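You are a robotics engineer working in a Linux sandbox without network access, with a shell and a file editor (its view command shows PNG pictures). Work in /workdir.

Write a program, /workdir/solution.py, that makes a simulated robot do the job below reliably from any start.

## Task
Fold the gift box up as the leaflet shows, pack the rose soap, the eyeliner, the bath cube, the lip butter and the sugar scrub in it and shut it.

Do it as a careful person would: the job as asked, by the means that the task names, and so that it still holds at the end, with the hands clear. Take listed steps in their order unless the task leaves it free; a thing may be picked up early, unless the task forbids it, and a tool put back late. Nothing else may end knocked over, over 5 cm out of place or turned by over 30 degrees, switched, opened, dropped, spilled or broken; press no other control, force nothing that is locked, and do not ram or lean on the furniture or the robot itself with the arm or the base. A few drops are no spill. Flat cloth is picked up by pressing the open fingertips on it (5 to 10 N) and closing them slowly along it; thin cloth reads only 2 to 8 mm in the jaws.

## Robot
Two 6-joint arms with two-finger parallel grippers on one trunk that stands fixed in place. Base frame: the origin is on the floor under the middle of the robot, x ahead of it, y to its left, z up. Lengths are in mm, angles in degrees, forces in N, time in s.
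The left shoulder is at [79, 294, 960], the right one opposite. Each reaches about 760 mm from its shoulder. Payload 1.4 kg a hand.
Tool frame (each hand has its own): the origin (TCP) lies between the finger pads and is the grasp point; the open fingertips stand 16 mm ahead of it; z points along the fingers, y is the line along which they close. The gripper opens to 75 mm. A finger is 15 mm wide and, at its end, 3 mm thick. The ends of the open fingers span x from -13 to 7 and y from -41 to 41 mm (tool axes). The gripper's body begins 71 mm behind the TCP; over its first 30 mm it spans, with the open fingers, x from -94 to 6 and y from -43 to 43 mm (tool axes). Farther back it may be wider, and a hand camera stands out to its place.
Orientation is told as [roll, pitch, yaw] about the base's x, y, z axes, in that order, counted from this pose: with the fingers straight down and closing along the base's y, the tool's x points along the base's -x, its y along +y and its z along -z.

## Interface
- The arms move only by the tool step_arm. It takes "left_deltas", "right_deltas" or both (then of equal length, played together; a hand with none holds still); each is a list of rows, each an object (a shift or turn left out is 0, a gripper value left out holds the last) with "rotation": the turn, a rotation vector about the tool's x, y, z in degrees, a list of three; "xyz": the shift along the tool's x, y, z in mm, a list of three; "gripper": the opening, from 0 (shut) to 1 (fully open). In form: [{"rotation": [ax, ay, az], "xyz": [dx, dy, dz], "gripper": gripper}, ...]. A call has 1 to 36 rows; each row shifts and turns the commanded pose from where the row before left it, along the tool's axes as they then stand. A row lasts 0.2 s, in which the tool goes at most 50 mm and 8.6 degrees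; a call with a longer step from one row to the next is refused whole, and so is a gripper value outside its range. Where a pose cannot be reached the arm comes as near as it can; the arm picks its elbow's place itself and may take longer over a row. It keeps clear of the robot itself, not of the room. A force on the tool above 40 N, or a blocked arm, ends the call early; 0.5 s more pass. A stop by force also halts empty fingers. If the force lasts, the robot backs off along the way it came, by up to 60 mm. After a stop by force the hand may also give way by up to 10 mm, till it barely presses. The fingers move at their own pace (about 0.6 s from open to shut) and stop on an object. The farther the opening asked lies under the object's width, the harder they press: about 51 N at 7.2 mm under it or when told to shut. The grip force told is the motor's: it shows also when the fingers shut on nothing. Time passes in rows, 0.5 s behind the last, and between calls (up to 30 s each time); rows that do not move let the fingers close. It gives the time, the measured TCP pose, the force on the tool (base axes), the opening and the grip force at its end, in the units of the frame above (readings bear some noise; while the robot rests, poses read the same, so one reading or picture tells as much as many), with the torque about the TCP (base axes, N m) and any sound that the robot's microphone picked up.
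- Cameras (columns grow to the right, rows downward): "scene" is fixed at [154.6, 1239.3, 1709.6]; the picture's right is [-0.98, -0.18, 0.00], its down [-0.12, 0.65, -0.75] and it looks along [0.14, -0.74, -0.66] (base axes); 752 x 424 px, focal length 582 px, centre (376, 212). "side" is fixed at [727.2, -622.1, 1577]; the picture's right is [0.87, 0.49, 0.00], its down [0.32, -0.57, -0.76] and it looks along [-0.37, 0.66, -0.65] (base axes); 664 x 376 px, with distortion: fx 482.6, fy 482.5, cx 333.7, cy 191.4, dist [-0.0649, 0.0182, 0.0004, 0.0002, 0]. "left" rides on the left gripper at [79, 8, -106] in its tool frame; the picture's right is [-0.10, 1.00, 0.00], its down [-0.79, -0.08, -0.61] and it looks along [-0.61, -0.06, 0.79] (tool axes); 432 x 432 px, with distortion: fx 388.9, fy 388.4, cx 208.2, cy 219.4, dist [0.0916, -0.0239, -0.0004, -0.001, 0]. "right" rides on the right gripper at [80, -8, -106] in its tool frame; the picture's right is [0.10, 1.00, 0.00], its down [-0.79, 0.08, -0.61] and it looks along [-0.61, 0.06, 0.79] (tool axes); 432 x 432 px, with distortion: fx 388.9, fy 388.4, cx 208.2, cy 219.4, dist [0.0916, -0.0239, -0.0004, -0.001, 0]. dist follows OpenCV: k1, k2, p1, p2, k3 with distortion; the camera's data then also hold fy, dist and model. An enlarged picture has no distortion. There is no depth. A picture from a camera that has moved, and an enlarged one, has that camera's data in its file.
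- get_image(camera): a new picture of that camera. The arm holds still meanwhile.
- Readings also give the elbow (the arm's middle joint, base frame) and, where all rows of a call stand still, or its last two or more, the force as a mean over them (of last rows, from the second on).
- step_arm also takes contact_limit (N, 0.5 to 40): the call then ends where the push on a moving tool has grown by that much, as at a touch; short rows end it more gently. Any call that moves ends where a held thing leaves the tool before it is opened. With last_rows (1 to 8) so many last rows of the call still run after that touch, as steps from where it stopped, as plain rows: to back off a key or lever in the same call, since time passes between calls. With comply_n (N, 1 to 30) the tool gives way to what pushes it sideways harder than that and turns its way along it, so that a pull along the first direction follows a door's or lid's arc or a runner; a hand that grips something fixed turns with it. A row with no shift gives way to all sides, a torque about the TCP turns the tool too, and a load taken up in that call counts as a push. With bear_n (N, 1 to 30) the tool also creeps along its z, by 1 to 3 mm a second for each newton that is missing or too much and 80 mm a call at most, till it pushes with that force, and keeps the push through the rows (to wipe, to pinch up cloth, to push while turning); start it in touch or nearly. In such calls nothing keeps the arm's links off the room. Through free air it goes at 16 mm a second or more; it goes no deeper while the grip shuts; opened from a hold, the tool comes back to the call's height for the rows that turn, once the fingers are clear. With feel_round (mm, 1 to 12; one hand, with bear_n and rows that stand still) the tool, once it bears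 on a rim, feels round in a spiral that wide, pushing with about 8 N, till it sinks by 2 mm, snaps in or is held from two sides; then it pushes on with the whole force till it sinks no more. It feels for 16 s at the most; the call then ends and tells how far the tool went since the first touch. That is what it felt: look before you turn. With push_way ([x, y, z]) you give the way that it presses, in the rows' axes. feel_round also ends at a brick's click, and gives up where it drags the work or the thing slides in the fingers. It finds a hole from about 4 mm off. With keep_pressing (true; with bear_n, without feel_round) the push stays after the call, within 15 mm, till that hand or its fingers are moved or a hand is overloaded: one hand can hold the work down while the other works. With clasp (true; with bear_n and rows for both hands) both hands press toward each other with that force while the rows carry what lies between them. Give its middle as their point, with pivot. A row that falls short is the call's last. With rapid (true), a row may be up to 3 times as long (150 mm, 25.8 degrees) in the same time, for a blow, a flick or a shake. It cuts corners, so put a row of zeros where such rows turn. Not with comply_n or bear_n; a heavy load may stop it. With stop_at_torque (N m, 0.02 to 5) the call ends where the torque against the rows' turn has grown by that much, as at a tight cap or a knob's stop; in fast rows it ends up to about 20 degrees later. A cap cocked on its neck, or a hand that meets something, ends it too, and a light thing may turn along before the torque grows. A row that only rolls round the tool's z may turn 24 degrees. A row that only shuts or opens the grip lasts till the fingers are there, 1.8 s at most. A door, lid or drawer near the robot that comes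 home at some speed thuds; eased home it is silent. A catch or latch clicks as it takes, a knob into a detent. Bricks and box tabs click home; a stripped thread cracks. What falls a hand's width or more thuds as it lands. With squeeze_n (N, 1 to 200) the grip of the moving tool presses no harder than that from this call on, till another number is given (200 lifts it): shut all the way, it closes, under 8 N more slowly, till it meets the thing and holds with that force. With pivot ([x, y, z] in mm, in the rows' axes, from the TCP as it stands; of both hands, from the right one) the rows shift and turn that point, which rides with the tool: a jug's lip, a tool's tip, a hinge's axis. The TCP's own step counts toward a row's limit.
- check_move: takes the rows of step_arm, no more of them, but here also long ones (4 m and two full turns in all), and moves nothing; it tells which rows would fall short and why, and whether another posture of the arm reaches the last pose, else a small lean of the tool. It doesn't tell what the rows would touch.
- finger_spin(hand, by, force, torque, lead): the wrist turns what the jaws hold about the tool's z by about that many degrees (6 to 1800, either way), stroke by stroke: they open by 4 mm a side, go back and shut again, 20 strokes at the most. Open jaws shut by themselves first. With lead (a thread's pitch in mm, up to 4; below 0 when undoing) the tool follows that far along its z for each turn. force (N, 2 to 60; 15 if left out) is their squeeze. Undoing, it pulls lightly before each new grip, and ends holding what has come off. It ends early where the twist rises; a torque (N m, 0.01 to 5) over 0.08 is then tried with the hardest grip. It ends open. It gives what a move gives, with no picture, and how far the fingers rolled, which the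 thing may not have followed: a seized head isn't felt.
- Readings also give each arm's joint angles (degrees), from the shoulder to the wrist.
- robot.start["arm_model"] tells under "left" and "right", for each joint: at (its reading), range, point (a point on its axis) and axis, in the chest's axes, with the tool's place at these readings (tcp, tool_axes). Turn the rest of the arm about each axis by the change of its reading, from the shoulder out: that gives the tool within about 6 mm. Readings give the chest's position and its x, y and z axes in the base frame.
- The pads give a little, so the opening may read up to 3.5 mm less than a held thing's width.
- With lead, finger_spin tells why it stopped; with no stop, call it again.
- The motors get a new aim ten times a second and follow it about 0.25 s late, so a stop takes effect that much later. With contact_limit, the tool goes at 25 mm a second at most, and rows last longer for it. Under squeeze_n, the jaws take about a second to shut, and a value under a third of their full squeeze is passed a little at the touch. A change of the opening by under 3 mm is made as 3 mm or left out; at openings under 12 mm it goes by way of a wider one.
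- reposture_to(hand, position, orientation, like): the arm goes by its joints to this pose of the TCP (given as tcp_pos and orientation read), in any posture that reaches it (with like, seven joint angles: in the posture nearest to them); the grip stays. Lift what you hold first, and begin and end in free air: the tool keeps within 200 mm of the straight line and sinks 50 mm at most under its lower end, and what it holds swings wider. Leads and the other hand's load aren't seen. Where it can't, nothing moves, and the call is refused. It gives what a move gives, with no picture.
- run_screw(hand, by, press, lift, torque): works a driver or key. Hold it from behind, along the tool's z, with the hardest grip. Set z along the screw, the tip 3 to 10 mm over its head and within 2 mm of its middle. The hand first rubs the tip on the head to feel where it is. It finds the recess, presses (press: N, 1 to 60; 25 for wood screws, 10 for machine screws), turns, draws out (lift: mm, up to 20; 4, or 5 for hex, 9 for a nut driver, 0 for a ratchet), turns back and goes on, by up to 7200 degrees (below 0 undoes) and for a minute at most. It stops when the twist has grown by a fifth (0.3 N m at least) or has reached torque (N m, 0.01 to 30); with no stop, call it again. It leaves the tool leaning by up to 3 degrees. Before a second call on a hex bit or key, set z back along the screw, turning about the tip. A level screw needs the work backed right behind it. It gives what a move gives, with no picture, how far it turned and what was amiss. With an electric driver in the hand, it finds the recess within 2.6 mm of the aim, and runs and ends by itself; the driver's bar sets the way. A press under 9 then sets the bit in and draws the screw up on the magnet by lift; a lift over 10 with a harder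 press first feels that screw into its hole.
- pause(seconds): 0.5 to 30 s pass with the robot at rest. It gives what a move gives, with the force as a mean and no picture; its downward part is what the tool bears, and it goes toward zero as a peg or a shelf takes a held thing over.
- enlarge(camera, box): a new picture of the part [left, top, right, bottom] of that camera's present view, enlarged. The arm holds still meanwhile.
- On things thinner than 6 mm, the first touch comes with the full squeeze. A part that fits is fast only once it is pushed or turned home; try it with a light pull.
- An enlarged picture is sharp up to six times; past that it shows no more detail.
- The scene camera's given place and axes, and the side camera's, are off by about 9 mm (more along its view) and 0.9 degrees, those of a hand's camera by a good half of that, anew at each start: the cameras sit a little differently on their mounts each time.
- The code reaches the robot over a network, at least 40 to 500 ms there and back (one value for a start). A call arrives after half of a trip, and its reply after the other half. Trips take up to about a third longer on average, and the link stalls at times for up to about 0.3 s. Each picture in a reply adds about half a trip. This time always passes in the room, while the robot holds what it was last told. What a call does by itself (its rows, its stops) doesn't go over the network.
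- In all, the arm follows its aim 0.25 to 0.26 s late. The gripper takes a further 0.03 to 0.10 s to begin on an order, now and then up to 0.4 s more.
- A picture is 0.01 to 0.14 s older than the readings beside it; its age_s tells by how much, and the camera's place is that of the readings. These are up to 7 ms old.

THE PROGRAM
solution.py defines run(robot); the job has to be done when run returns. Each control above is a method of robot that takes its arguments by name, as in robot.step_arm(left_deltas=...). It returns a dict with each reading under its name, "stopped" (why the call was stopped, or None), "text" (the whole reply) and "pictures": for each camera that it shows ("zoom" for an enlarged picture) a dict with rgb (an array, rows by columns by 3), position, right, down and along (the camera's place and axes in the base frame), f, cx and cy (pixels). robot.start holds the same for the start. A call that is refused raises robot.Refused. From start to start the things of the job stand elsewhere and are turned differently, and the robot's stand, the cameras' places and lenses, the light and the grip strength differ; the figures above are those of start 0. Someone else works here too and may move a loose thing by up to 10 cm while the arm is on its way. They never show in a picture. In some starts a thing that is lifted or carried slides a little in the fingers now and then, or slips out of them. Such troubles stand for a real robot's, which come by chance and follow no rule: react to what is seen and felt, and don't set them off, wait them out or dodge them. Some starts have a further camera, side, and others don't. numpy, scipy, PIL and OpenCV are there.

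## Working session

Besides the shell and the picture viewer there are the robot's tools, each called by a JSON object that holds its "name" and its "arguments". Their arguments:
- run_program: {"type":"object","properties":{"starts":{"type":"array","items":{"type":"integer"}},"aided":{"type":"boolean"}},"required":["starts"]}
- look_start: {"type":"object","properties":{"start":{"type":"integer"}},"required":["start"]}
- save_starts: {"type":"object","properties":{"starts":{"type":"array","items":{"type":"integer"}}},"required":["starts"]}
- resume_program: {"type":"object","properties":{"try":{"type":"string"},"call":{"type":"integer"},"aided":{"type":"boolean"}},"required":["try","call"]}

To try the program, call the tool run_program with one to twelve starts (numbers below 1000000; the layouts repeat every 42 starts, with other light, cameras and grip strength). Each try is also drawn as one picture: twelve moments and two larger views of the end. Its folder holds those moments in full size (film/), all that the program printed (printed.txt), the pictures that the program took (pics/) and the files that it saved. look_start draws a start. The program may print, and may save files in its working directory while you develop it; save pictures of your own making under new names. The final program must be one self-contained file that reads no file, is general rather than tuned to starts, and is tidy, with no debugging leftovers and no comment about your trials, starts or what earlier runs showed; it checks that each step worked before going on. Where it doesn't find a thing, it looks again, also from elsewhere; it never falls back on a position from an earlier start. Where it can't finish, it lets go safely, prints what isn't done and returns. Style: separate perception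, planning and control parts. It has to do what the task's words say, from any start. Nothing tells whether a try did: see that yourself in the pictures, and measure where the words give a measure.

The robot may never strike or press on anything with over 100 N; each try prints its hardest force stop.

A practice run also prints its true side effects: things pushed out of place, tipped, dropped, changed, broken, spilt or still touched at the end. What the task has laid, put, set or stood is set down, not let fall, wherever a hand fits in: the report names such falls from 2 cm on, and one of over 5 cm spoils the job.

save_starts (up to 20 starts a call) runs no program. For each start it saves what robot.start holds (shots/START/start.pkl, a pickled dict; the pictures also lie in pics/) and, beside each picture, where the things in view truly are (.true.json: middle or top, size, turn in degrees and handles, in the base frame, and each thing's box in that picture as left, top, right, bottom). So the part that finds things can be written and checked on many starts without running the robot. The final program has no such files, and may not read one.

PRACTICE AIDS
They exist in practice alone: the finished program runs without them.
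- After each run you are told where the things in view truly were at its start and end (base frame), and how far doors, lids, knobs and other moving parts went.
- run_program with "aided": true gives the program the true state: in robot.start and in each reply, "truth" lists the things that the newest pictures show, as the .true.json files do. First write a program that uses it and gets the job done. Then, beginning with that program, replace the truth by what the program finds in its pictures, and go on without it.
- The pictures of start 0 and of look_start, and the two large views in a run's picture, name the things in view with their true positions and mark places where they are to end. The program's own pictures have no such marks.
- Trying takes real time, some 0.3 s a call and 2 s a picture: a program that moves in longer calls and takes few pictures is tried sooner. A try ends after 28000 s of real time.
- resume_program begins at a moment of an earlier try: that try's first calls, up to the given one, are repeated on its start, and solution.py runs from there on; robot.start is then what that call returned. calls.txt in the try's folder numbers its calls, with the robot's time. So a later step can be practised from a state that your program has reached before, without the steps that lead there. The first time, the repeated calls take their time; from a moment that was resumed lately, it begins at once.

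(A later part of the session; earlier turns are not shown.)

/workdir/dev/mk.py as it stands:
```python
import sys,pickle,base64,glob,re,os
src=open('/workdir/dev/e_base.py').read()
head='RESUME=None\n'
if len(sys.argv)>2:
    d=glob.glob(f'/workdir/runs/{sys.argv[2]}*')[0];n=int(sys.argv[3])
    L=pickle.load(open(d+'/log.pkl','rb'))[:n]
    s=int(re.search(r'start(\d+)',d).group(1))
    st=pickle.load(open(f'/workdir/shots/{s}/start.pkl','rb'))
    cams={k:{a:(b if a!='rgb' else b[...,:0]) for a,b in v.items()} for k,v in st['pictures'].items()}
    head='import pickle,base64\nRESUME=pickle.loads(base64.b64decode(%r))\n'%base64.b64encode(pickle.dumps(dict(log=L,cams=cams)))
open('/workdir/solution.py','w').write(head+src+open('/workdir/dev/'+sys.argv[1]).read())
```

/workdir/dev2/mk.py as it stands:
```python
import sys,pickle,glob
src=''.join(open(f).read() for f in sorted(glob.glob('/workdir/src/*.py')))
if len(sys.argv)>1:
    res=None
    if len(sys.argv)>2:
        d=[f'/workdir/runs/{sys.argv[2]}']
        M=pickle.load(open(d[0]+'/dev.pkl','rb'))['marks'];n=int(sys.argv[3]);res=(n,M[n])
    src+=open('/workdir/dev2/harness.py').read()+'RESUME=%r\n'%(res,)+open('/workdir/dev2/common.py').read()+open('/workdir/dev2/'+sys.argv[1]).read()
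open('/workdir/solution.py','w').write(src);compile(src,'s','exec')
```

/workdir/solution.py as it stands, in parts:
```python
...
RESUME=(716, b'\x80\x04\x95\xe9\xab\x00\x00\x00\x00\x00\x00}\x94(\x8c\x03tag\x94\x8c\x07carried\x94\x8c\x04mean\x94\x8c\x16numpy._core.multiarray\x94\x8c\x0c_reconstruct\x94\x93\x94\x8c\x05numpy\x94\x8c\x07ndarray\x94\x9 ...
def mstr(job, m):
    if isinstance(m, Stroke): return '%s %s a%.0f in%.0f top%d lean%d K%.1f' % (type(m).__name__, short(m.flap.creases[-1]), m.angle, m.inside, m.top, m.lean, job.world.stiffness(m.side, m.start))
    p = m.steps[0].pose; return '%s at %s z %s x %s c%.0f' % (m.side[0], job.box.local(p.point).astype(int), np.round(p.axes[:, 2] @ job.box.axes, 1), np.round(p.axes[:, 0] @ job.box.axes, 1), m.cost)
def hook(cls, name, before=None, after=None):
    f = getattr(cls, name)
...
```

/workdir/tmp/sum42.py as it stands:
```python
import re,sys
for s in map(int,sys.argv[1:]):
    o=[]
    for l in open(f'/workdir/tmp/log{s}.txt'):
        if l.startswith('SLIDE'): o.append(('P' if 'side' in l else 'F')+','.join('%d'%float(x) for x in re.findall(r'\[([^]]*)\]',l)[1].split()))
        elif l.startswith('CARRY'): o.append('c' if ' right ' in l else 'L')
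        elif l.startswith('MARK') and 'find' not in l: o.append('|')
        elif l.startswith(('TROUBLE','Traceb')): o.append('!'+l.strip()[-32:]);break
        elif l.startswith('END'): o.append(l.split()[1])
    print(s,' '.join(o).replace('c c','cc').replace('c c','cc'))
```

```bash
cd /workdir; grep -v "^  [a-z]" runs/070_start632/log.txt | cut -c1-220; ps aux | grep -c "fake2"; ls tmp/log20??.txt | wc -l; python3 tmp/sum42.py $(ls tmp/log20??.txt | sed 's/[^0-9]//g'); cat tmp/syn.out | tail -5
```

```text
SLIDE [455.4 -40.5   0.6] [435.  90.   0.] ('left side',) l at [-81   0  23] z [-0.  0. -1.] x [-0.  1.  0.] c1
SEEN n2 434,85,0 bac=34(-2) fro=90 inn=85(-4) lbe=86 lfe=88 ls=91 lw=90 rbe=85 rfe=88 rs=90 rw=92 top=95(+4) tuc=64
PLAN 725 53s r at [ 272 -180   11] z [ 0.7 -0.  -0.7] x [-0.6  0.4 -0.7] c27
CARRY 727 eyeliner right 90 45 [ 702 -101  -11] [ 580 -190  -15]
CARRY 744 eyeliner right 90 15 [ 584 -187  -15] [433  37   0]
MARK pack 758 t1423 wall2716 cpu61 432,90,0 fro=90 inn=89 lbe=86 lfe=90 ls=90 rbe=85 rfe=90 rs=89 top=90
PLAN 758 2s r at [-19 -80  35] z [-0.   0.7 -0.8] x [-1.  0.  0.] c2 | l at [  1 262  67] z [ 0.  -0.6 -0.8] x [-0.5 -0.7  0.5] c8
  STOP 771 stopped in row 4 (right hand): the held thing left the tool; the commanded pose is now the []
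  STOP 774 stopped in row 5 (left hand): the force on the tool passed its limit at 42 N (the readings []
TROUBLE 774 the right and left hand was stopped
SEEN n4 430,61,0 bac=42(-2) fro=90 inn=85(-5) lbe=86 lfe=88 ls=91 lw=91(+2) lid=32(+2) rbe=86 rfe=88 rs=90 rw=91 top=95(+5) tuc=65
PLAN 787 1s r at [  0 -80  35] z [-0.   0.7 -0.8] x [-1.  0.  0.] c0 | l at [  0 186 146] z [-0.  -0.6 -0.8] x [-1.  0. -0.] c0
  STOP 798 stopped in row 5 (right hand): the held thing left the tool; the commanded pose is now the []
SEEN n2 431,59,0 bac=89 fro=89 inn=85(-5) lbe=86 lfe=88 ls=91 lw=90 lid=92 rbe=86 rfe=88 rs=91 rw=90 top=95(+5) tuc=90(+4)
MARK shut 814 t1572 wall2959 cpu76 429,65,0 fro=90 inn=90 lfe=90 ls=90 lw=88 lid=93 rfe=90 top=90 tuc=86
The box is folded, packed and shut.
END t1577 429,65,0 
6
25
2000 | P435,180,0 c P315,225,-20 P395,180,10 | L | P395,135,0 | L P375,90,10 | | ccc L L | | t932
2001 | c L P375,135,0 c | L | | P375,90,10 | | L cc L c | | t934
2002 | c P395,225,0 cc P375,135,0 | | | P395,45,10 | | ccc L c | | t897
2003 | P415,225,-10 ccc L c P415,90,-10 | P415,180,0 | | P415,45,10 | | c L ccccc | | t1005
2004 | P395,135,-10 | P395,135,0 | P435,-45,20 | | | ccccc | | t806
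2005 | L cc P395,225,0 c L P375,135,0 | L | | P395,45,10 | | L ccc L | | t990
2006 | P395,135,-10 | P395,135,0 | P395,90,0 P415,45,0 | | | ccccc | | t821
2007 | c P415,90,-10 | | P415,45,-10 | | | ccccc | | t870
2008 | c P455,90,-10 | | P435,135,0 P455,90,0 | P455,0,10 | | cccccc | | t908
2009 | | P395,135,0 | P395,90,0 | P375,90,10 | | ccccc | | t826
2010 P495,180,20 | c P495,45,-10 | P495,180,10 | P495,90,0 P495,90,10 | P475,0,10 | | cccccc | | t939
2011 | c P395,90,0 | c | P415,180,-10 | P415,45,10 | | ccccc | | t893
2012 | c P415,90,-10 | | | P455,-45,0 | | cccccc | | t876
2013 P375,135,0 | | | P395,90,-10 P415,0,0 | | | ccccccc | | t862
2014 | c P375,90,-10 P415,135,0 | | | P375,90,10 | | ccccc | | t866
2015 | c P395,225,20 | | P395,135,0 | P375,90,10 | | L L L cc | | t879
2016 | P415,90,-10 | c | P415,45,-10 | | | ccccc | | t881
2017 | P395,135,-10 | P395,135,0 | P415,45,0 | | | ccccc | | t814
2018 | P375,315,-20 c L L c P355,315,0 c P375,180,20 | | P395,135,0 | P375,90,10 | | L L cc L c | | t1001
2019 | c P435,225,10 | c | | c P375,90,10 | | c L c L cc | | t927
2020 | | c | P415,45,0 | | | ccccc | | t823
2021 P435,180,10 | ccc P395,90,0 | c | P415,180,-10 | P395,0,10 | | cccccc | | t963
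2022 | c P415,90,-10 | | | P455,-45,0 | | cccccc | | t881
2023 | L c P435,180,0
2024 | c L P395,225,0
```

```bash
cd /workdir; awk '/^MARK pack/{p=1} p' runs/070_start632/log.txt | cut -c1-200; echo; awk '/^MARK pack/{p=1} p' runs/063_start632/log.txt | cut -c1-200; sed -n 1,148p src/j_lid.py
```

```text
MARK pack 758 t1423 wall2716 cpu61 432,90,0 fro=90 inn=89 lbe=86 lfe=90 ls=90 rbe=85 rfe=90 rs=89 top=90
PLAN 758 2s r at [-19 -80  35] z [-0.   0.7 -0.8] x [-1.  0.  0.] c2 | l at [  1 262  67] z [ 0.  -0.6 -0.8] x [-0.5 -0.7  0.5] c8
  insist #765 t1436 r [-18.8 -78.6  38.3] tilt-41.0 F [3 0 0] w26.9/27 g1 | 432,90,0 fro=90 inn=89 lfe=90 lw=88 rfe=90 rw=91 top=90 tuc=64
  insist #765 t1436 l [  2.8 218.6 132.1] tilt-18.5 F [ 3  3 -2] w0.0/0 g36 | 432,90,0 fro=90 inn=89 lfe=90 lw=88 rfe=90 rw=91 top=90 tuc=64
  insist #766 t1437 r [-18.8 -78.6  38.3] tilt-41.0 F [ 2 -1 -1] w26.9/27 g0 | 432,90,0 fro=90 inn=89 lfe=90 lw=88 lid=3 rfe=90 rw=91 top=90 tuc=64
  insist #766 t1437 l [  0.6 143.2 165.4] tilt-18.1 F [3 1 0] w0.0/0 g36 | 432,90,0 fro=90 inn=89 lfe=90 lw=88 lid=3 rfe=90 rw=91 top=90 tuc=64
  insist #767 t1439 r [-18.8 -78.6  38.3] tilt-41.0 F [ 1  0 -1] w26.9/27 g0 | 432,90,0 fro=90 inn=89 lfe=90 lw=88 lid=8 rfe=90 rw=91 top=90 tuc=64
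  insist #767 t1439 l [  1.7  79.1 149.9] tilt18.1 F [2 2 0] w0.0/0 g36 | 432,90,0 fro=90 inn=89 lfe=90 lw=88 lid=8 rfe=90 rw=91 top=90 tuc=64
  insist #768 t1440 r [-18.8 -78.6  38.3] tilt-41.0 F [ 2 -1  0] w26.9/27 g0 | 432,90,0 fro=90 inn=89 lfe=90 lw=88 lid=34 rfe=90 rw=91 top=90 tuc=64
  insist #768 t1440 l [  0.9  38.7 133.9] tilt16.1 F [3 1 1] w0.0/0 g36 | 432,90,0 fro=90 inn=89 lfe=90 lw=88 lid=34 rfe=90 rw=91 top=90 tuc=64
  insist #769 t1442 r [-18.8 -78.6  38.3] tilt-41.0 F [1 0 0] w26.9/27 g0 | 432,90,0 fro=90 inn=89 lfe=90 lw=88 lid=60 rfe=90 rw=91 top=90 tuc=64
  insist #769 t1442 l [  0.3   5.8 103.6] tilt12.7 F [1 1 1] w0.0/0 g35 | 432,90,0 fro=90 inn=89 lfe=90 lw=88 lid=60 rfe=90 rw=91 top=90 tuc=64
  insist #770 t1444 r [-20.  -84.3  38.9] tilt-28.2 F [-2 -3  0] w20.4/21 g0 | 432,89,0 fro=90 inn=89 lfe=90 lw=88 lid=57 rfe=90 rw=91 top=90 tuc=80
  insist #770 t1444 l [  0.1   6.7 107.9] tilt12.6 F [0 4 6] w0.0/0 g36 | 432,89,0 fro=90 inn=89 lfe=90 lw=88 lid=57 rfe=90 rw=91 top=90 tuc=80
  STOP 771 stopped in row 4 (right hand): the held thing left the tool; the commanded pose is now the []
  insist #771 t1446 r [-21.7 -87.5  38.5] tilt-15.0 F [ 0 -1  0] w15.7/16 g0 | 432,85,-1 fro=90 inn=89 lfe=90 lw=88 lid=55 rfe=90 rw=91 top=90 tuc=99
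  insist #771 t1446 l [  0.1   3.5 110.8] tilt13.4 F [-1  1  1] w0.0/0 g36 | 432,85,-1 fro=90 inn=89 lfe=90 lw=88 lid=55 rfe=90 rw=91 top=90 tuc=99
  insist #773 t1448 r [ -27.1 -101.8   34.8] tilt-11.3 F [ 1 -8 -8] w16.0/16 g0 | 430,72,-2 fro=90 inn=89 lfe=90 lw=88 lid=57 rfe=90 rw=91 top=90 tuc=106
  insist #773 t1448 l [ -2.7  -9.1 106.4] tilt13.2 F [ 0 16 26] w0.0/0 g36 | 430,72,-2 fro=90 inn=89 lfe=90 lw=88 lid=57 rfe=90 rw=91 top=90 tuc=106
  STOP 774 stopped in row 5 (left hand): the force on the tool passed its limit at 42 N (the readings []
  insist #774 t1450 r [ -26.8 -105.2   33.9] tilt-10.7 F [ 0 -3 -2] w16.0/16 g0 | 429,67,0 fro=90 inn=89 lfe=90 lw=88 lid=63 rfe=90 rw=91 top=90 tuc=106
  insist #774 t1450 l [ -9.  -17.  102.4] tilt12.5 F [-4  2  4] w0.0/0 g0 | 429,67,0 fro=90 inn=89 lfe=90 lw=88 lid=63 rfe=90 rw=91 top=90 tuc=106
TROUBLE 774 the right and left hand was stopped
  insist #775 t1452 l [ -8.8   0.5 164.5] tilt12.0 F [-1 -1 -1] w0.0/0 g0 | 429,67,0 fro=90 inn=89 lfe=90 ls=90 lw=88 lid=60 rfe=90 top=90 tuc=96
  insist #776 t1454 r [ -26.6 -105.8  104.2] tilt-11.3 F [ 1  0 -1] w40.9/41 g0 | 429,67,0 fro=90 inn=89 lfe=90 lw=88 lid=47 rfe=90 rw=91 top=90 tuc=65
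  look #780 scene 0.95 [ 1.2 -4.8  0.2] lid+10
  look #782 right 0.85 [ 2.1 -5.6 -0.5] top+5 inn-5 lid+10
  look #784 right 0.76 [ 1.6 -5.7 -0.6] top+5 inn-5
  look #787 left 0.79 [ 1.5 -5.2 -0.5] top+5
SEEN n4 430,61,0 bac=42(-2) fro=90 inn=85(-5) lbe=86 lfe=88 ls=91 lw=91(+2) lid=32(+2) rbe=86 rfe=88 rs=90 rw=91 top=95(+5) tuc=65
  mark 787
PLAN 787 1s r at [  0 -80  35] z [-0.   0.7 -0.8] x [-1.  0.  0.] c0 | l at [  0 186 146] z [-0.  -0.6 -0.8] x [-1.  0. -0.] c0
  insist #793 t1502 r [  1.9 -78.4  35.7] tilt-41.0 F [-1  0  0] w28.0/27 g0 | 429,67,0 fro=90 inn=89 lfe=90 lw=88 lid=31 rfe=90 rw=91 top=90 tuc=64
  insist #793 t1502 l [ -0.9 142.8 154.4] tilt-38.8 F [2 1 1] w0.0/0 g35 | 429,67,0 fro=90 inn=89 lfe=90 lw=88 lid=31 rfe=90 rw=91 top=90 tuc=64
  insist #794 t1504 r [  1.9 -78.4  35.7] tilt-41.0 F [-2 -1  0] w28.0/27 g0 | 429,67,0 fro=90 inn=89 lfe=90 lw=88 lid=36 rfe=90 rw=91 top=90 tuc=64
  insist #794 t1504 l [  0.6  96.7 150.2] tilt38.7 F [4 0 0] w0.0/0 g36 | 429,67,0 fro=90 inn=89 lfe=90 lw=88 lid=36 rfe=90 rw=91 top=90 tuc=64
  insist #795 t1505 r [  1.9 -78.4  35.7] tilt-41.0 F [-2  0  1] w28.0/27 g0 | 429,67,0 fro=90 inn=89 lfe=90 lw=88 lid=42 rfe=90 rw=91 top=90 tuc=64
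  insist #795 t1505 l [ -0.9  51.1 146. ] tilt36.5 F [-1  1  0] w0.0/0 g35 | 429,67,0 fro=90 inn=89 lfe=90 lw=88 lid=42 rfe=90 rw=91 top=90 tuc=64
  insist #796 t1507 r [  1.9 -78.4  35.7] tilt-41.0 F [-2  0  1] w28.0/27 g0 | 429,67,0 fro=90 inn=89 lfe=90 lw=88 lid=51 rfe=90 rw=91 top=90 tuc=64
  insist #796 t1507 l [ -1.3  19.8 129.2] tilt31.6 F [3 0 2] w0.0/0 g36 | 429,67,0 fro=90 inn=89 lfe=90 lw=88 lid=51 rfe=90 rw=91 top=90 tuc=64
  insist #797 t1508 r [  1.9 -78.4  35.7] tilt-41.0 F [-1 -1  1] w27.7/27 g0 | 429,67,0 fro=90 inn=89 lfe=90 lw=88 lid=60 rfe=90 rw=91 top=90 tuc=64
  insist #797 t1508 l [ -2.5   0.1 105.6] tilt26.2 F [1 2 2] w0.0/0 g36 | 429,67,0 fro=90 inn=89 lfe=90 lw=88 lid=60 rfe=90 rw=91 top=90 tuc=64
  STOP 798 stopped in row 5 (right hand): the held thing left the tool; the commanded pose is now the []
  insist #798 t1510 r [  0.5 -81.6  37.7] tilt-28.3 F [1 0 0] w20.4/20 g0 | 429,66,-1 fro=90 inn=89 lfe=90 lw=88 lid=61 rfe=90 rw=91 top=90 tuc=76
  insist #798 t1510 l [ -2.3   5.4 108.5] tilt25.9 F [0 1 2] w0.0/0 g36 | 429,66,-1 fro=90 inn=89 lfe=90 lw=88 lid=61 rfe=90 rw=91 top=90 tuc=76
  insist #800 t1513 r [  4.4 -84.7  40.6] tilt-15.2 F [ 0 -1 -1] w15.7/16 g0 | 429,64,0 fro=90 inn=90 lfe=90 lw=88 lid=66 rfe=90 rw=91 top=90 tuc=98
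  insist #800 t1513 l [ -1.1   0.8 102.7] tilt25.8 F [1 1 2] w0.0/0 g36 | 429,64,0 fro=90 inn=90 lfe=90 lw=88 lid=66 rfe=90 rw=91 top=90 tuc=98
  insist #801 t1515 r [  3.6 -84.4  39.4] tilt-15.0 F [ 1 -1  0] w15.4/16 g0 | 429,64,0 fro=90 inn=90 lfe=90 lw=88 lid=72 rfe=90 rw=91 top=90 tuc=102
  insist #801 t1515 l [-1.2 -9.  88.8] tilt25.5 F [-2  1  3] w0.0/0 g36 | 429,64,0 fro=90 inn=90 lfe=90 lw=88 lid=72 rfe=90 rw=91 top=90 tuc=102
  insist #802 t1516 r [  3.6 -84.4  39.4] tilt-15.0 F [ 1 -2  0] w15.4/16 g0 | 429,64,0 fro=90 inn=90 lfe=90 lw=88 lid=83 rfe=90 rw=91 top=90 tuc=101
  insist #802 t1516 l [-0.1 -8.2 76. ] tilt24.7 F [0 3 4] w0.0/0 g36 | 429,64,0 fro=90 inn=90 lfe=90 lw=88 lid=83 rfe=90 rw=91 top=90 tuc=101
  insist #803 t1518 r [  3.4 -94.4  66.2] tilt-24.1 F [ 3 -2 -4] w31.9/32 g0 | 429,64,0 fro=90 inn=90 lfe=90 lw=88 lid=86 rfe=90 rw=91 top=90 tuc=92
  insist #803 t1518 l [-1.8 -8.7 69.1] tilt24.4 F [0 2 5] w0.0/0 g36 | 429,64,0 fro=90 inn=90 lfe=90 lw=88 lid=86 rfe=90 rw=91 top=90 tuc=92
  insist #804 t1520 r [  4.5 -80.1  86.3] tilt-32.4 F [2 2 0] w32.2/32 g0 | 429,65,0 fro=90 inn=90 lfe=90 lw=88 lid=94 rfe=90 rw=91 top=90 tuc=86
  insist #804 t1520 l [ -1.5 -10.2  54. ] tilt24.2 F [ 1 -1  3] w0.0/0 g36 | 429,65,0 fro=90 inn=90 lfe=90 lw=88 lid=94 rfe=90 rw=91 top=90 tuc=86
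  insist #807 t1527 l [ -1.7   2.9 122.2] tilt25.1 F [ 1 -1 -1] w0.0/0 g36 | 429,65,0 fro=90 inn=90 lfe=90 lw=88 lid=93 rfe=90 rw=91 top=90 tuc=86
  insist #808 t1529 r [ 10.3 -99.5 154.1] tilt-32.2 F [0 1 0] w57.1/57 g0 | 429,65,0 bac=88 fro=90 ls=90 lw=88 lid=93 rs=90 rw=91 top=90 tuc=86
  look #812 scene 0.96 [ 2.6 -5.4 -0.7] 
  look #814 right 0.91 [ 2.8 -5.4 -0.5] top+5 inn-5
SEEN n2 431,59,0 bac=89 fro=89 inn=85(-5) lbe=86 lfe=88 ls=91 lw=90 lid=92 rbe=86 rfe=88 rs=91 rw=90 top=95(+5) tuc=90(+4)
  mark 814
MARK shut 814 t1572 wall2959 cpu76 429,65,0 fro=90 inn=90 lfe=90 ls=90 lw=88 lid=93 rfe=90 top=90 tuc=86
The box is folded, packed and shut.
END t1577 429,65,0 

MARK pack 764 t1409 wall3037 cpu287 453,-36,1 fro=90 inn=89 lbe=85 lfe=90 ls=89 rbe=85 rfe=90 rs=89 top=90
PLAN 764 2s r at [  0 -80  35] z [-0.   0.7 -0.8] x [-1. -0.  0.] c0 | l at [  0 256  73] z [-0.  -0.7 -0.7] x [-1.  0. -0.] c9
  insist #770 t1421 r [  0.  -80.3  34.4] tilt-41.0 F [0 0 1] w27.2/27 g1 | 453,-36,1 fro=90 inn=89 lfe=90 lw=88 rfe=90 rw=91 top=90 tuc=64
  insist #770 t1421 l [  1.5 209.2 135.5] tilt-46.7 F [-1  0 -1] w0.0/0 g35 | 453,-36,1 fro=90 inn=89 lfe=90 lw=88 rfe=90 rw=91 top=90 tuc=64
  insist #771 t1422 r [  0.  -80.3  34.4] tilt-41.0 F [0 0 0] w27.2/27 g1 | 453,-36,1 fro=90 inn=89 lfe=90 lw=88 lid=4 rfe=90 rw=91 top=90 tuc=64
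  insist #771 t1422 l [ -0.5 135.  166.2] tilt47.1 F [ 1  1 -1] w0.0/0 g36 | 453,-36,1 fro=90 inn=89 lfe=90 lw=88 lid=4 rfe=90 rw=91 top=90 tuc=64
  insist #772 t1424 r [  0.  -80.3  34.4] tilt-41.0 F [ 0  0 -1] w27.2/27 g1 | 453,-36,1 fro=90 inn=89 lfe=90 lw=88 lid=10 rfe=90 rw=91 top=90 tuc=64
  insist #772 t1424 l [ -1.8  70.9 151. ] tilt46.6 F [-3  2  0] w0.0/0 g36 | 453,-36,1 fro=90 inn=89 lfe=90 lw=88 lid=10 rfe=90 rw=91 top=90 tuc=64
  insist #773 t1426 r [  0.  -80.3  34.4] tilt-41.0 F [ 0 -1  0] w27.2/27 g2 | 453,-36,1 fro=90 inn=89 lfe=90 lw=88 lid=35 rfe=90 rw=91 top=90 tuc=64
  insist #773 t1426 l [  0.4  31.6 135.1] tilt38.4 F [-3  2  0] w0.0/0 g36 | 453,-36,1 fro=90 inn=89 lfe=90 lw=88 lid=35 rfe=90 rw=91 top=90 tuc=64
  insist #774 t1427 r [  0.  -80.3  34.4] tilt-41.0 F [0 0 0] w27.2/27 g1 | 453,-36,1 fro=89 inn=89 lfe=90 lw=88 lid=61 rfe=90 rw=91 top=90 tuc=64
  insist #774 t1427 l [ -0.1   1.2 103.3] tilt25.8 F [-5  4  1] w0.0/0 g37 | 453,-36,1 fro=89 inn=89 lfe=90 lw=88 lid=61 rfe=90 rw=91 top=90 tuc=64
  insist #775 t1429 r [ -0.3 -83.8  36.6] tilt-28.8 F [-3 -2 -1] w20.7/21 g0 | 453,-37,1 fro=90 inn=89 lfe=90 lw=88 lid=58 rfe=90 rw=91 top=90 tuc=79
  insist #775 t1429 l [ -0.2   4.1 108.1] tilt26.0 F [3 2 8] w0.0/0 g36 | 453,-37,1 fro=90 inn=89 lfe=90 lw=88 lid=58 rfe=90 rw=91 top=90 tuc=79
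  STOP 776 stopped in row 5 (right hand): the held thing left the tool; the commanded pose is now the []
  insist #776 t1431 r [ -0.6 -84.7  38.8] tilt-15.2 F [ 0 -1  1] w15.4/15 g0 | 454,-38,1 fro=90 inn=89 lfe=90 lw=88 lid=62 rfe=90 rw=91 top=90 tuc=101
  insist #776 t1431 l [  0.2   1.  103. ] tilt26.3 F [-1  1  0] w0.0/0 g36 | 454,-38,1 fro=90 inn=89 lfe=90 lw=88 lid=62 rfe=90 rw=91 top=90 tuc=101
  insist #778 t1434 r [  0.1 -85.5  39.2] tilt-15.1 F [-2 -1  0] w15.4/15 g0 | 454,-38,1 fro=90 inn=89 lfe=90 lw=88 lid=74 rfe=90 rw=91 top=90 tuc=102
  insist #778 t1434 l [-0.4 -5.2 82.7] tilt25.0 F [3 1 4] w0.0/0 g36 | 454,-38,1 fro=90 inn=89 lfe=90 lw=88 lid=74 rfe=90 rw=91 top=90 tuc=102
  insist #779 t1435 r [  0.1 -85.5  39.2] tilt-15.1 F [-2 -3 -2] w15.4/15 g0 | 454,-38,1 fro=90 inn=89 lfe=90 lw=88 lid=84 rfe=90 rw=91 top=90 tuc=100
  insist #779 t1435 l [-0.8 -5.2 70.8] tilt23.9 F [0 4 7] w0.0/0 g36 | 454,-38,1 fro=90 inn=89 lfe=90 lw=88 lid=84 rfe=90 rw=91 top=90 tuc=100
  insist #780 t1437 r [ -0.6 -87.   68.7] tilt-26.2 F [-1  0 -1] w31.9/32 g0 | 453,-38,1 fro=90 inn=89 lfe=90 lw=88 lid=88 rfe=90 rw=91 top=90 tuc=90
  insist #780 t1437 l [-1.3 -8.7 62.7] tilt24.3 F [0 1 2] w0.0/0 g36 | 453,-38,1 fro=90 inn=89 lfe=90 lw=88 lid=88 rfe=90 rw=91 top=90 tuc=90
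  insist #781 t1438 r [  0.3 -81.1  87.4] tilt-32.5 F [-3  1 -1] w31.9/32 g0 | 453,-38,1 fro=90 inn=89 lfe=90 lw=88 lid=93 rfe=90 rw=91 top=90 tuc=87
  insist #781 t1438 l [ -0.7 -10.6  53. ] tilt24.5 F [1 1 6] w0.0/0 g35 | 453,-38,1 fro=90 inn=89 lfe=90 lw=88 lid=93 rfe=90 rw=91 top=90 tuc=87
  insist #784 t1446 l [ -4.3   2.4 115. ] tilt24.8 F [ 0  0 -1] w0.0/0 g36 | 453,-38,1 fro=90 inn=89 lfe=90 lw=88 lid=93 rfe=90 rw=91 top=90 tuc=87
  insist #785 t1448 r [  -1.3 -102.2  154.9] tilt-32.2 F [-1 -1  0] w56.8/57 g0 | 453,-38,1 bac=88 lbe=90 ls=90 lw=88 lid=93 rs=90 rw=91 top=90 tuc=87
  look #789 scene 0.99 [ 2.5 -3.7 -0.2] 
  look #791 right 0.84 [ 2.6 -4.6 -0.2] top+5
SEEN n2 455,-42,0 bac=89 fro=90 inn=85(-4) lbe=86(-3) lfe=88 ls=91 lw=90 lid=91 rbe=86 rfe=88 rs=90 rw=90 top=95(+5) tuc=90(+3)
  mark 791
MARK shut 791 t1490 wall3175 cpu290 453,-38,1 fro=90 inn=89 lbe=90 lfe=90 ls=90 lw=88 lid=93 top=90 tuc=87
The box is folded, packed and shut.
END t1494 453,-38,1 


# ======================================================================================
# Planning: the lid
# ======================================================================================

LID_LENGTH, TUCK_LENGTH = 162.9, 44.9
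LID_CREASE = np.array([86.5, 54.5])  # v and height
RIDGE = np.array([-78.0, 56.0])  # v and height of the front wall's inner edge
HOOKED = 14.0  # how far a finger reaches over the ridge
TUCKED, SHUT = 169.0, 182.0  # swings of the lid


def swung(box, angle):
    """The box with the lid swung up from the table (180: shut). First the back wall rises, then the lid bends."""
    back = min(angle - box["lid"], 90)
    return box.bent({"back": back, "lid": angle - back})


def swing(box):
    return box["back"] + box["lid"]


def lid_lifts(box, side, peak=62):
    """Ways to take the lid by its tuck, lift it off the table with the back wall, and let it down till it rests."""
    angles = np.r_[np.linspace(box["back"], peak, 14), np.linspace(peak, rest_angle(peak), 6)[1:]]
    boxes = [box.bent({"back": angle, "tuck": min(box["tuck"], max(110 - angle, box["tuck"] - 20))})
             for angle in angles]
    moves = []
    for u, lean, flip in itertools.product((0, -35, 35), (0, 15, -15, 30, -30), (1, -1)):
        steps = [Step(Pose(b.on("tuck", u, 302.4 + 20) + b.rotations[INDEX["lid"], :, 1] * b["back"] / 30,
                           hand_axes(box.axes[:, 1], swing(b) + b["tuck"] - 90, lean, flip)), 0) for b in boxes]
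        opened = replace(steps[0], opening=24)
        moves.append(Move(side, Step(opened.pose.backed(50), 24), [opened, steps[0]] + steps, ("tuck",),
                          0.1 * abs(u) + 0.4 * abs(lean), boxes[:1] * 2 + boxes, 16))
    return moves


def lid_push(box, axes, u, reach, moment=CREASE):
    """The step at which the shut fingers bear on the outside of the lid, `reach` from its crease."""
    toward = box.rotations[INDEX["lid"], :, 2]
    lead = max(finger_lead(axes, toward, LID_LENGTH - reach), 0)
    return fingertip_at(box.on("lid", u, 139.5 + reach, -CARD / 2 - lead), axes, toward, moment / reach)


def behind_lid(box, step):
    """The step from which fingers come under the lid, clear of its end."""
    v = ((box.corners() - step.pose.point) @ box.axes[:, 1]).max()
    return step.pressing(NO_FORCE).shifted((max(v, 0) + 25) * box.axes[:, 1] + 15 * UP)


def back_pushes(box, side):
    """Ways to push the back wall upright.

    A push on the lid may bend the lid's crease instead. So the fingers only lift the lid out of their way,
    run down it, and push on the wall itself.
    """
    moves = []
    for slant, u, lean, flip in itertools.product((60, 53, 46), (0, 30, -30), (0, 15, -15), (1, -1)):
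        axes, steep = hand_axes(box.axes[:, 1], -slant, lean, flip), max(126 - slant + box["lid"] / 4, swing(box))
        keys = np.r_[np.linspace((max(swing(box) - 8, 7), 130), (steep, 130), 12),
                     np.linspace((steep, 130), (steep, 50), 6)[1:]]
        boxes = [swung(box, angle) for angle, _ in keys]
        steps = [lid_push(b, axes, u, reach, CREASE / 2) for b, (_, reach) in zip(boxes, keys)]
        steps += steps[-1].line(Step(Pose(box.at(u, 137, 22), axes), 0), 5)
        walls = [box.bent({"back": angle}) for angle in np.linspace(36, 90, 8)]
        steps += [fingertip_at(b.on("back", u, 86.5 + 36, -CARD / 2), axes,
                               b.rotations[INDEX["back"], :, 2], b["back"] / 18) for b in walls]
        boxes += boxes[-1:] * 5 + walls
        hover, peak = behind_lid(box, steps[0]), len(steps)
        steps += steps[-1].pressing(NO_FORCE).line(Step(Pose(box.at(u, 220, 45), axes), 0), 10)
        boxes[len(keys):] = walls[-1:] * (len(steps) - len(keys))
        moves.append(Move(side, hover, steps, ("back", "lid", "tuck"),
                          0.8 * (60 - slant) + 0.1 * abs(u) + 0.3 * abs(lean), boxes, peak))
    return moves


def astride(box, u, slant, lean, flip, slack=1.5):
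    """The step at which the jaws stand astride the front wall, with the inner finger hooked over its ridge."""
    opening = (10 + HOOKED * sind(slant) + slack) / cosd(slant)
    pad = [0, flip * (opening - slack) / 2, -HOOKED]
    return Step(Pose.placing(pad, box.at(u, *RIDGE), hand_axes(box.axes[:, 1], slant, lean, flip)), opening)


def on_finger(box, slant, depth):
    """The box with the tuck's end on or just before the back of the hooked finger, at a depth behind its tip."""
    along, across = depth - HOOKED, np.interp(depth, (0, 32, 80), (2.5, 7.5, 22))
    ahead = LID_CREASE[0] - RIDGE[0] + along * sind(slant) - across * cosd(slant)
    up = RIDGE[1] - LID_CREASE[1] + along * cosd(slant) + across * sind(slant)
    cosine = (ahead**2 + up**2 - LID_LENGTH**2 - TUCK_LENGTH**2) / (2 * LID_LENGTH * TUCK_LENGTH)
    tuck = max(np.degrees(np.arccos(min(cosine, 1))), box["tuck"])
    slope = bearing((ahead, up)) + bearing((LID_LENGTH + TUCK_LENGTH * cosd(tuck), TUCK_LENGTH * sind(tuck)))
    return box.bent({"back": 90, "lid": 90 - slope, "tuck": tuck})


def shutting(box):
    """Rows of the box's state, the slant of the hooked finger and how far it is drawn out, and the lid's resistance.

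    The lid comes over till the tuck's end is at the hooked finger. That finger rights itself, which bends the tuck,
    and then guides it into the box like a shoehorn.
    """
    first = np.interp(box["tuck"], (30, 60), (55, 41))
    bending = [(on_finger(box, slant, depth), slant, 0, 2) for slant, depth in np.linspace((first, 66), (16, 54), 9)]
    rows = [(swung(box, angle), first, 0, 1)
            for angle in np.linspace(swing(box) - 8, swing(bending[0][0]), 25)] + bending
    bent = bending[-1][0].bent({"lid": 0, "tuck": 100})
    rows += [(swung(bent, angle), 16, 0, 3.5) for angle in np.linspace(swing(bending[-1][0]), TUCKED, 11)[1:]]
    rows += [(swung(bent, TUCKED + drawn / 12), 16 + drawn / 3, drawn, 3.5) for drawn in (0, 5, 10, 16, 24, 36, 50)]
    return rows + [(swung(bent, angle), *rows[-1][1:]) for angle in np.linspace(swing(rows[-1][0]), SHUT, 7)[1:]]


def shoehorns(box, side):
    """Ways to hold the box by its front wall and to guide the tuck in."""
    rows, moves = shutting(box), []
    boxes = [row[0].bent({"tuck": 100}) for row in rows]
    for u, lean, flip in itertools.product((0, -20, 20), (0, 12, -12, 24, -24), (1, -1)):
        steps = [astride(box, u, slant, lean, flip, 1.5 + min(drawn, 10)).shifted(UP * drawn)
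                 for _, slant, drawn, _ in rows]
        opened = astride(box, u, rows[0][1], lean, flip, 14)
        moves.append(Move(side, opened.shifted(UP * 55), [opened] + steps[1:], FRONT_WALL + ("tuck", "lid"),
                          0.1 * abs(u) + 0.5 * abs(lean), boxes))
    return moves


def lid_pushes(box, side):
    """Ways to push the lid over from behind and down."""
    rows, moves = shutting(box), []
    for u, yaw, slant in itertools.product((0, 30, -30), range(0, 360, 30), (38, 30, 46)):
        upright, steps = box.axes @ hand_axes(heading(yaw)), []
        for state, _, _, resistance in rows:
            axes = turn(-box.axes[:, 0] * np.interp(swing(state), (110, 150), (slant, 26))) @ upright
            steps.append(lid_push(state, axes, u, np.interp(swing(state), (65, 95), (130, 100)), resistance * CREASE))
        lead = finger_lead(steps[0].pose.axes, rows[0][0].rotations[INDEX["lid"], :, 2], 33)
        moves.append(Move(side, behind_lid(box, steps[0]), steps, ("lid", "tuck"),
                          0.1 * abs(u) + 0.3 * abs(slant - 38) + 0.5 * max(lead, 0), [row[0] for row in rows]))
    return moves


def plan_shut(world):
    return plan_pair(world, shoehorns(world.box, "right"), lid_pushes(world.box, "left"))


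def floor_holds(box):
    """Ways for the right hand to hold the floor down, clear of the rising lid."""
    spots = [("base", u, v, 0.1 * (v + 45) + 0.1 * abs(u)) for u in (0, -40, 40) for v in (-45, -20)]
    return [replace(hold, steps=2 * hold.steps, boxes=[box, swung(box, 92)])
            for hold in holds_on(box, "right", spots, 20)]
```

```bash
cd /workdir; python3 tmp/wrapl.py; python3 dev2/mk.py; diff tmp/solution_run069.py solution.py; grep -c "RESUME\|pickle\|truth" solution.py
```

```text
596a597,602
>     def ride(self, before, after):
>         """Go along with the box, if it lies in it."""
>         if self.level > TABLE_Z:
>             turned = after.place[2] - before.place[2]
>             self.place = flat(after.at(*before.local(self.middle)[:2]), self.place[2] + turned)
> 
1976a1983,1989
> def plan_pack(world):
>     """The box is packed where a hand reaches the gifts' beds, and where it can then be shut."""
>     cost = packing_cost(world)
>     plan = plan_shut(world) if cost < np.inf else Plan()
>     return Plan(plan.cost + cost, plan.moves)
> 
> 
1978,1983c1991,1994
<     """The lid is lifted off the table where the back wall can then be raised, and the box be packed and shut."""
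<     box = world.box
<     lifted, standing = (replace(world, box=swung(box, angle)) for angle in (20, 42))
<     later = packing_cost(standing)
<     for planner, state in ((plan_shut, standing), (plan_back, lifted)):
<         if later == np.inf or (later := later + planner(state).cost) == np.inf:
---
>     """The lid is lifted off the table where the back wall can then be raised and the box be packed."""
>     box, later = world.box, 0.0
>     for planner, angle in ((plan_pack, 42), (plan_back, 20)):
>         if (later := later + planner(replace(world, box=swung(box, angle))).cost) == np.inf:
1999a2011
> KINDS = PLAIN, AWKWARD, REMOTE
2062a2075,2083
> def plan_reach(world, gift):
>     """A hand's move to a gift; it costs the more, the fewer holds there are to choose from."""
>     holds = [grip for kind in KINDS for _, grip in grips(world, gift, kind)]
>     if not holds:
>         return Plan()
>     cost, grip = 20 + 200 / len(holds), holds[0]
>     return Plan(cost, (Move(grip.side, grip.lookout, [grip.around(9)], (), cost),))
> 
> 
2108c2129
< def plan_carry(world, gift, goals, level, kinds=(PLAIN, AWKWARD, REMOTE)):
---
> def plan_carry(world, gift, goals, level, kinds=KINDS):
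2135c2156
<     holds = grips(world, gift, ((24, 33, 42, -24, -33, -42), (0, 30, -30), *PLAIN[2:]))
---
>     holds = grips(replace(world, gifts=[]), gift, ((24, 33, 42, -24, -33, -42), (0, 30, -30), *PLAIN[2:]))
2768,2769c2789,2790
<     def pack(self):
<         """Lay each gift on its bed, where it is clear of the lid's flaps."""
---
>     def lay_in(self):
>         """Lay each gift that can be brought there on its bed, where it is clear of the lid's flaps."""
2775,2777d2795
<         for gift in self.gifts:
<             if gift.level == TABLE_Z:
<                 raise Trouble(f"the {gift.name} can't be laid in the box")
2785c2803
<     """Folds the box and shuts it."""
---
>     """Folds the box, packs it and shuts it."""
2806c2824
<         side, steps = move.side, move.steps
---
>         side, steps, before = move.side, move.steps, self.box
2817a2836,2837
>         for gift in self.gifts:
>             gift.ride(before, self.box)
2980a3001,3011
> 
>     def pack(self):
>         """Lay the gifts in. For one that is left, the box is slid out of the hand's way, then to a better place."""
>         self.lay_in()
>         for gift in self.gifts:
>             for planner in (lambda world: plan_reach(world, gift), plan_pack):
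>                 if gift.level == TABLE_Z:
>                     self.arrange(planner, f"pack the {gift.name}")
>                     self.lay_in()
>             if gift.level == TABLE_Z:
>                 raise Trouble(f"the {gift.name} can't be laid in the box")
0
```

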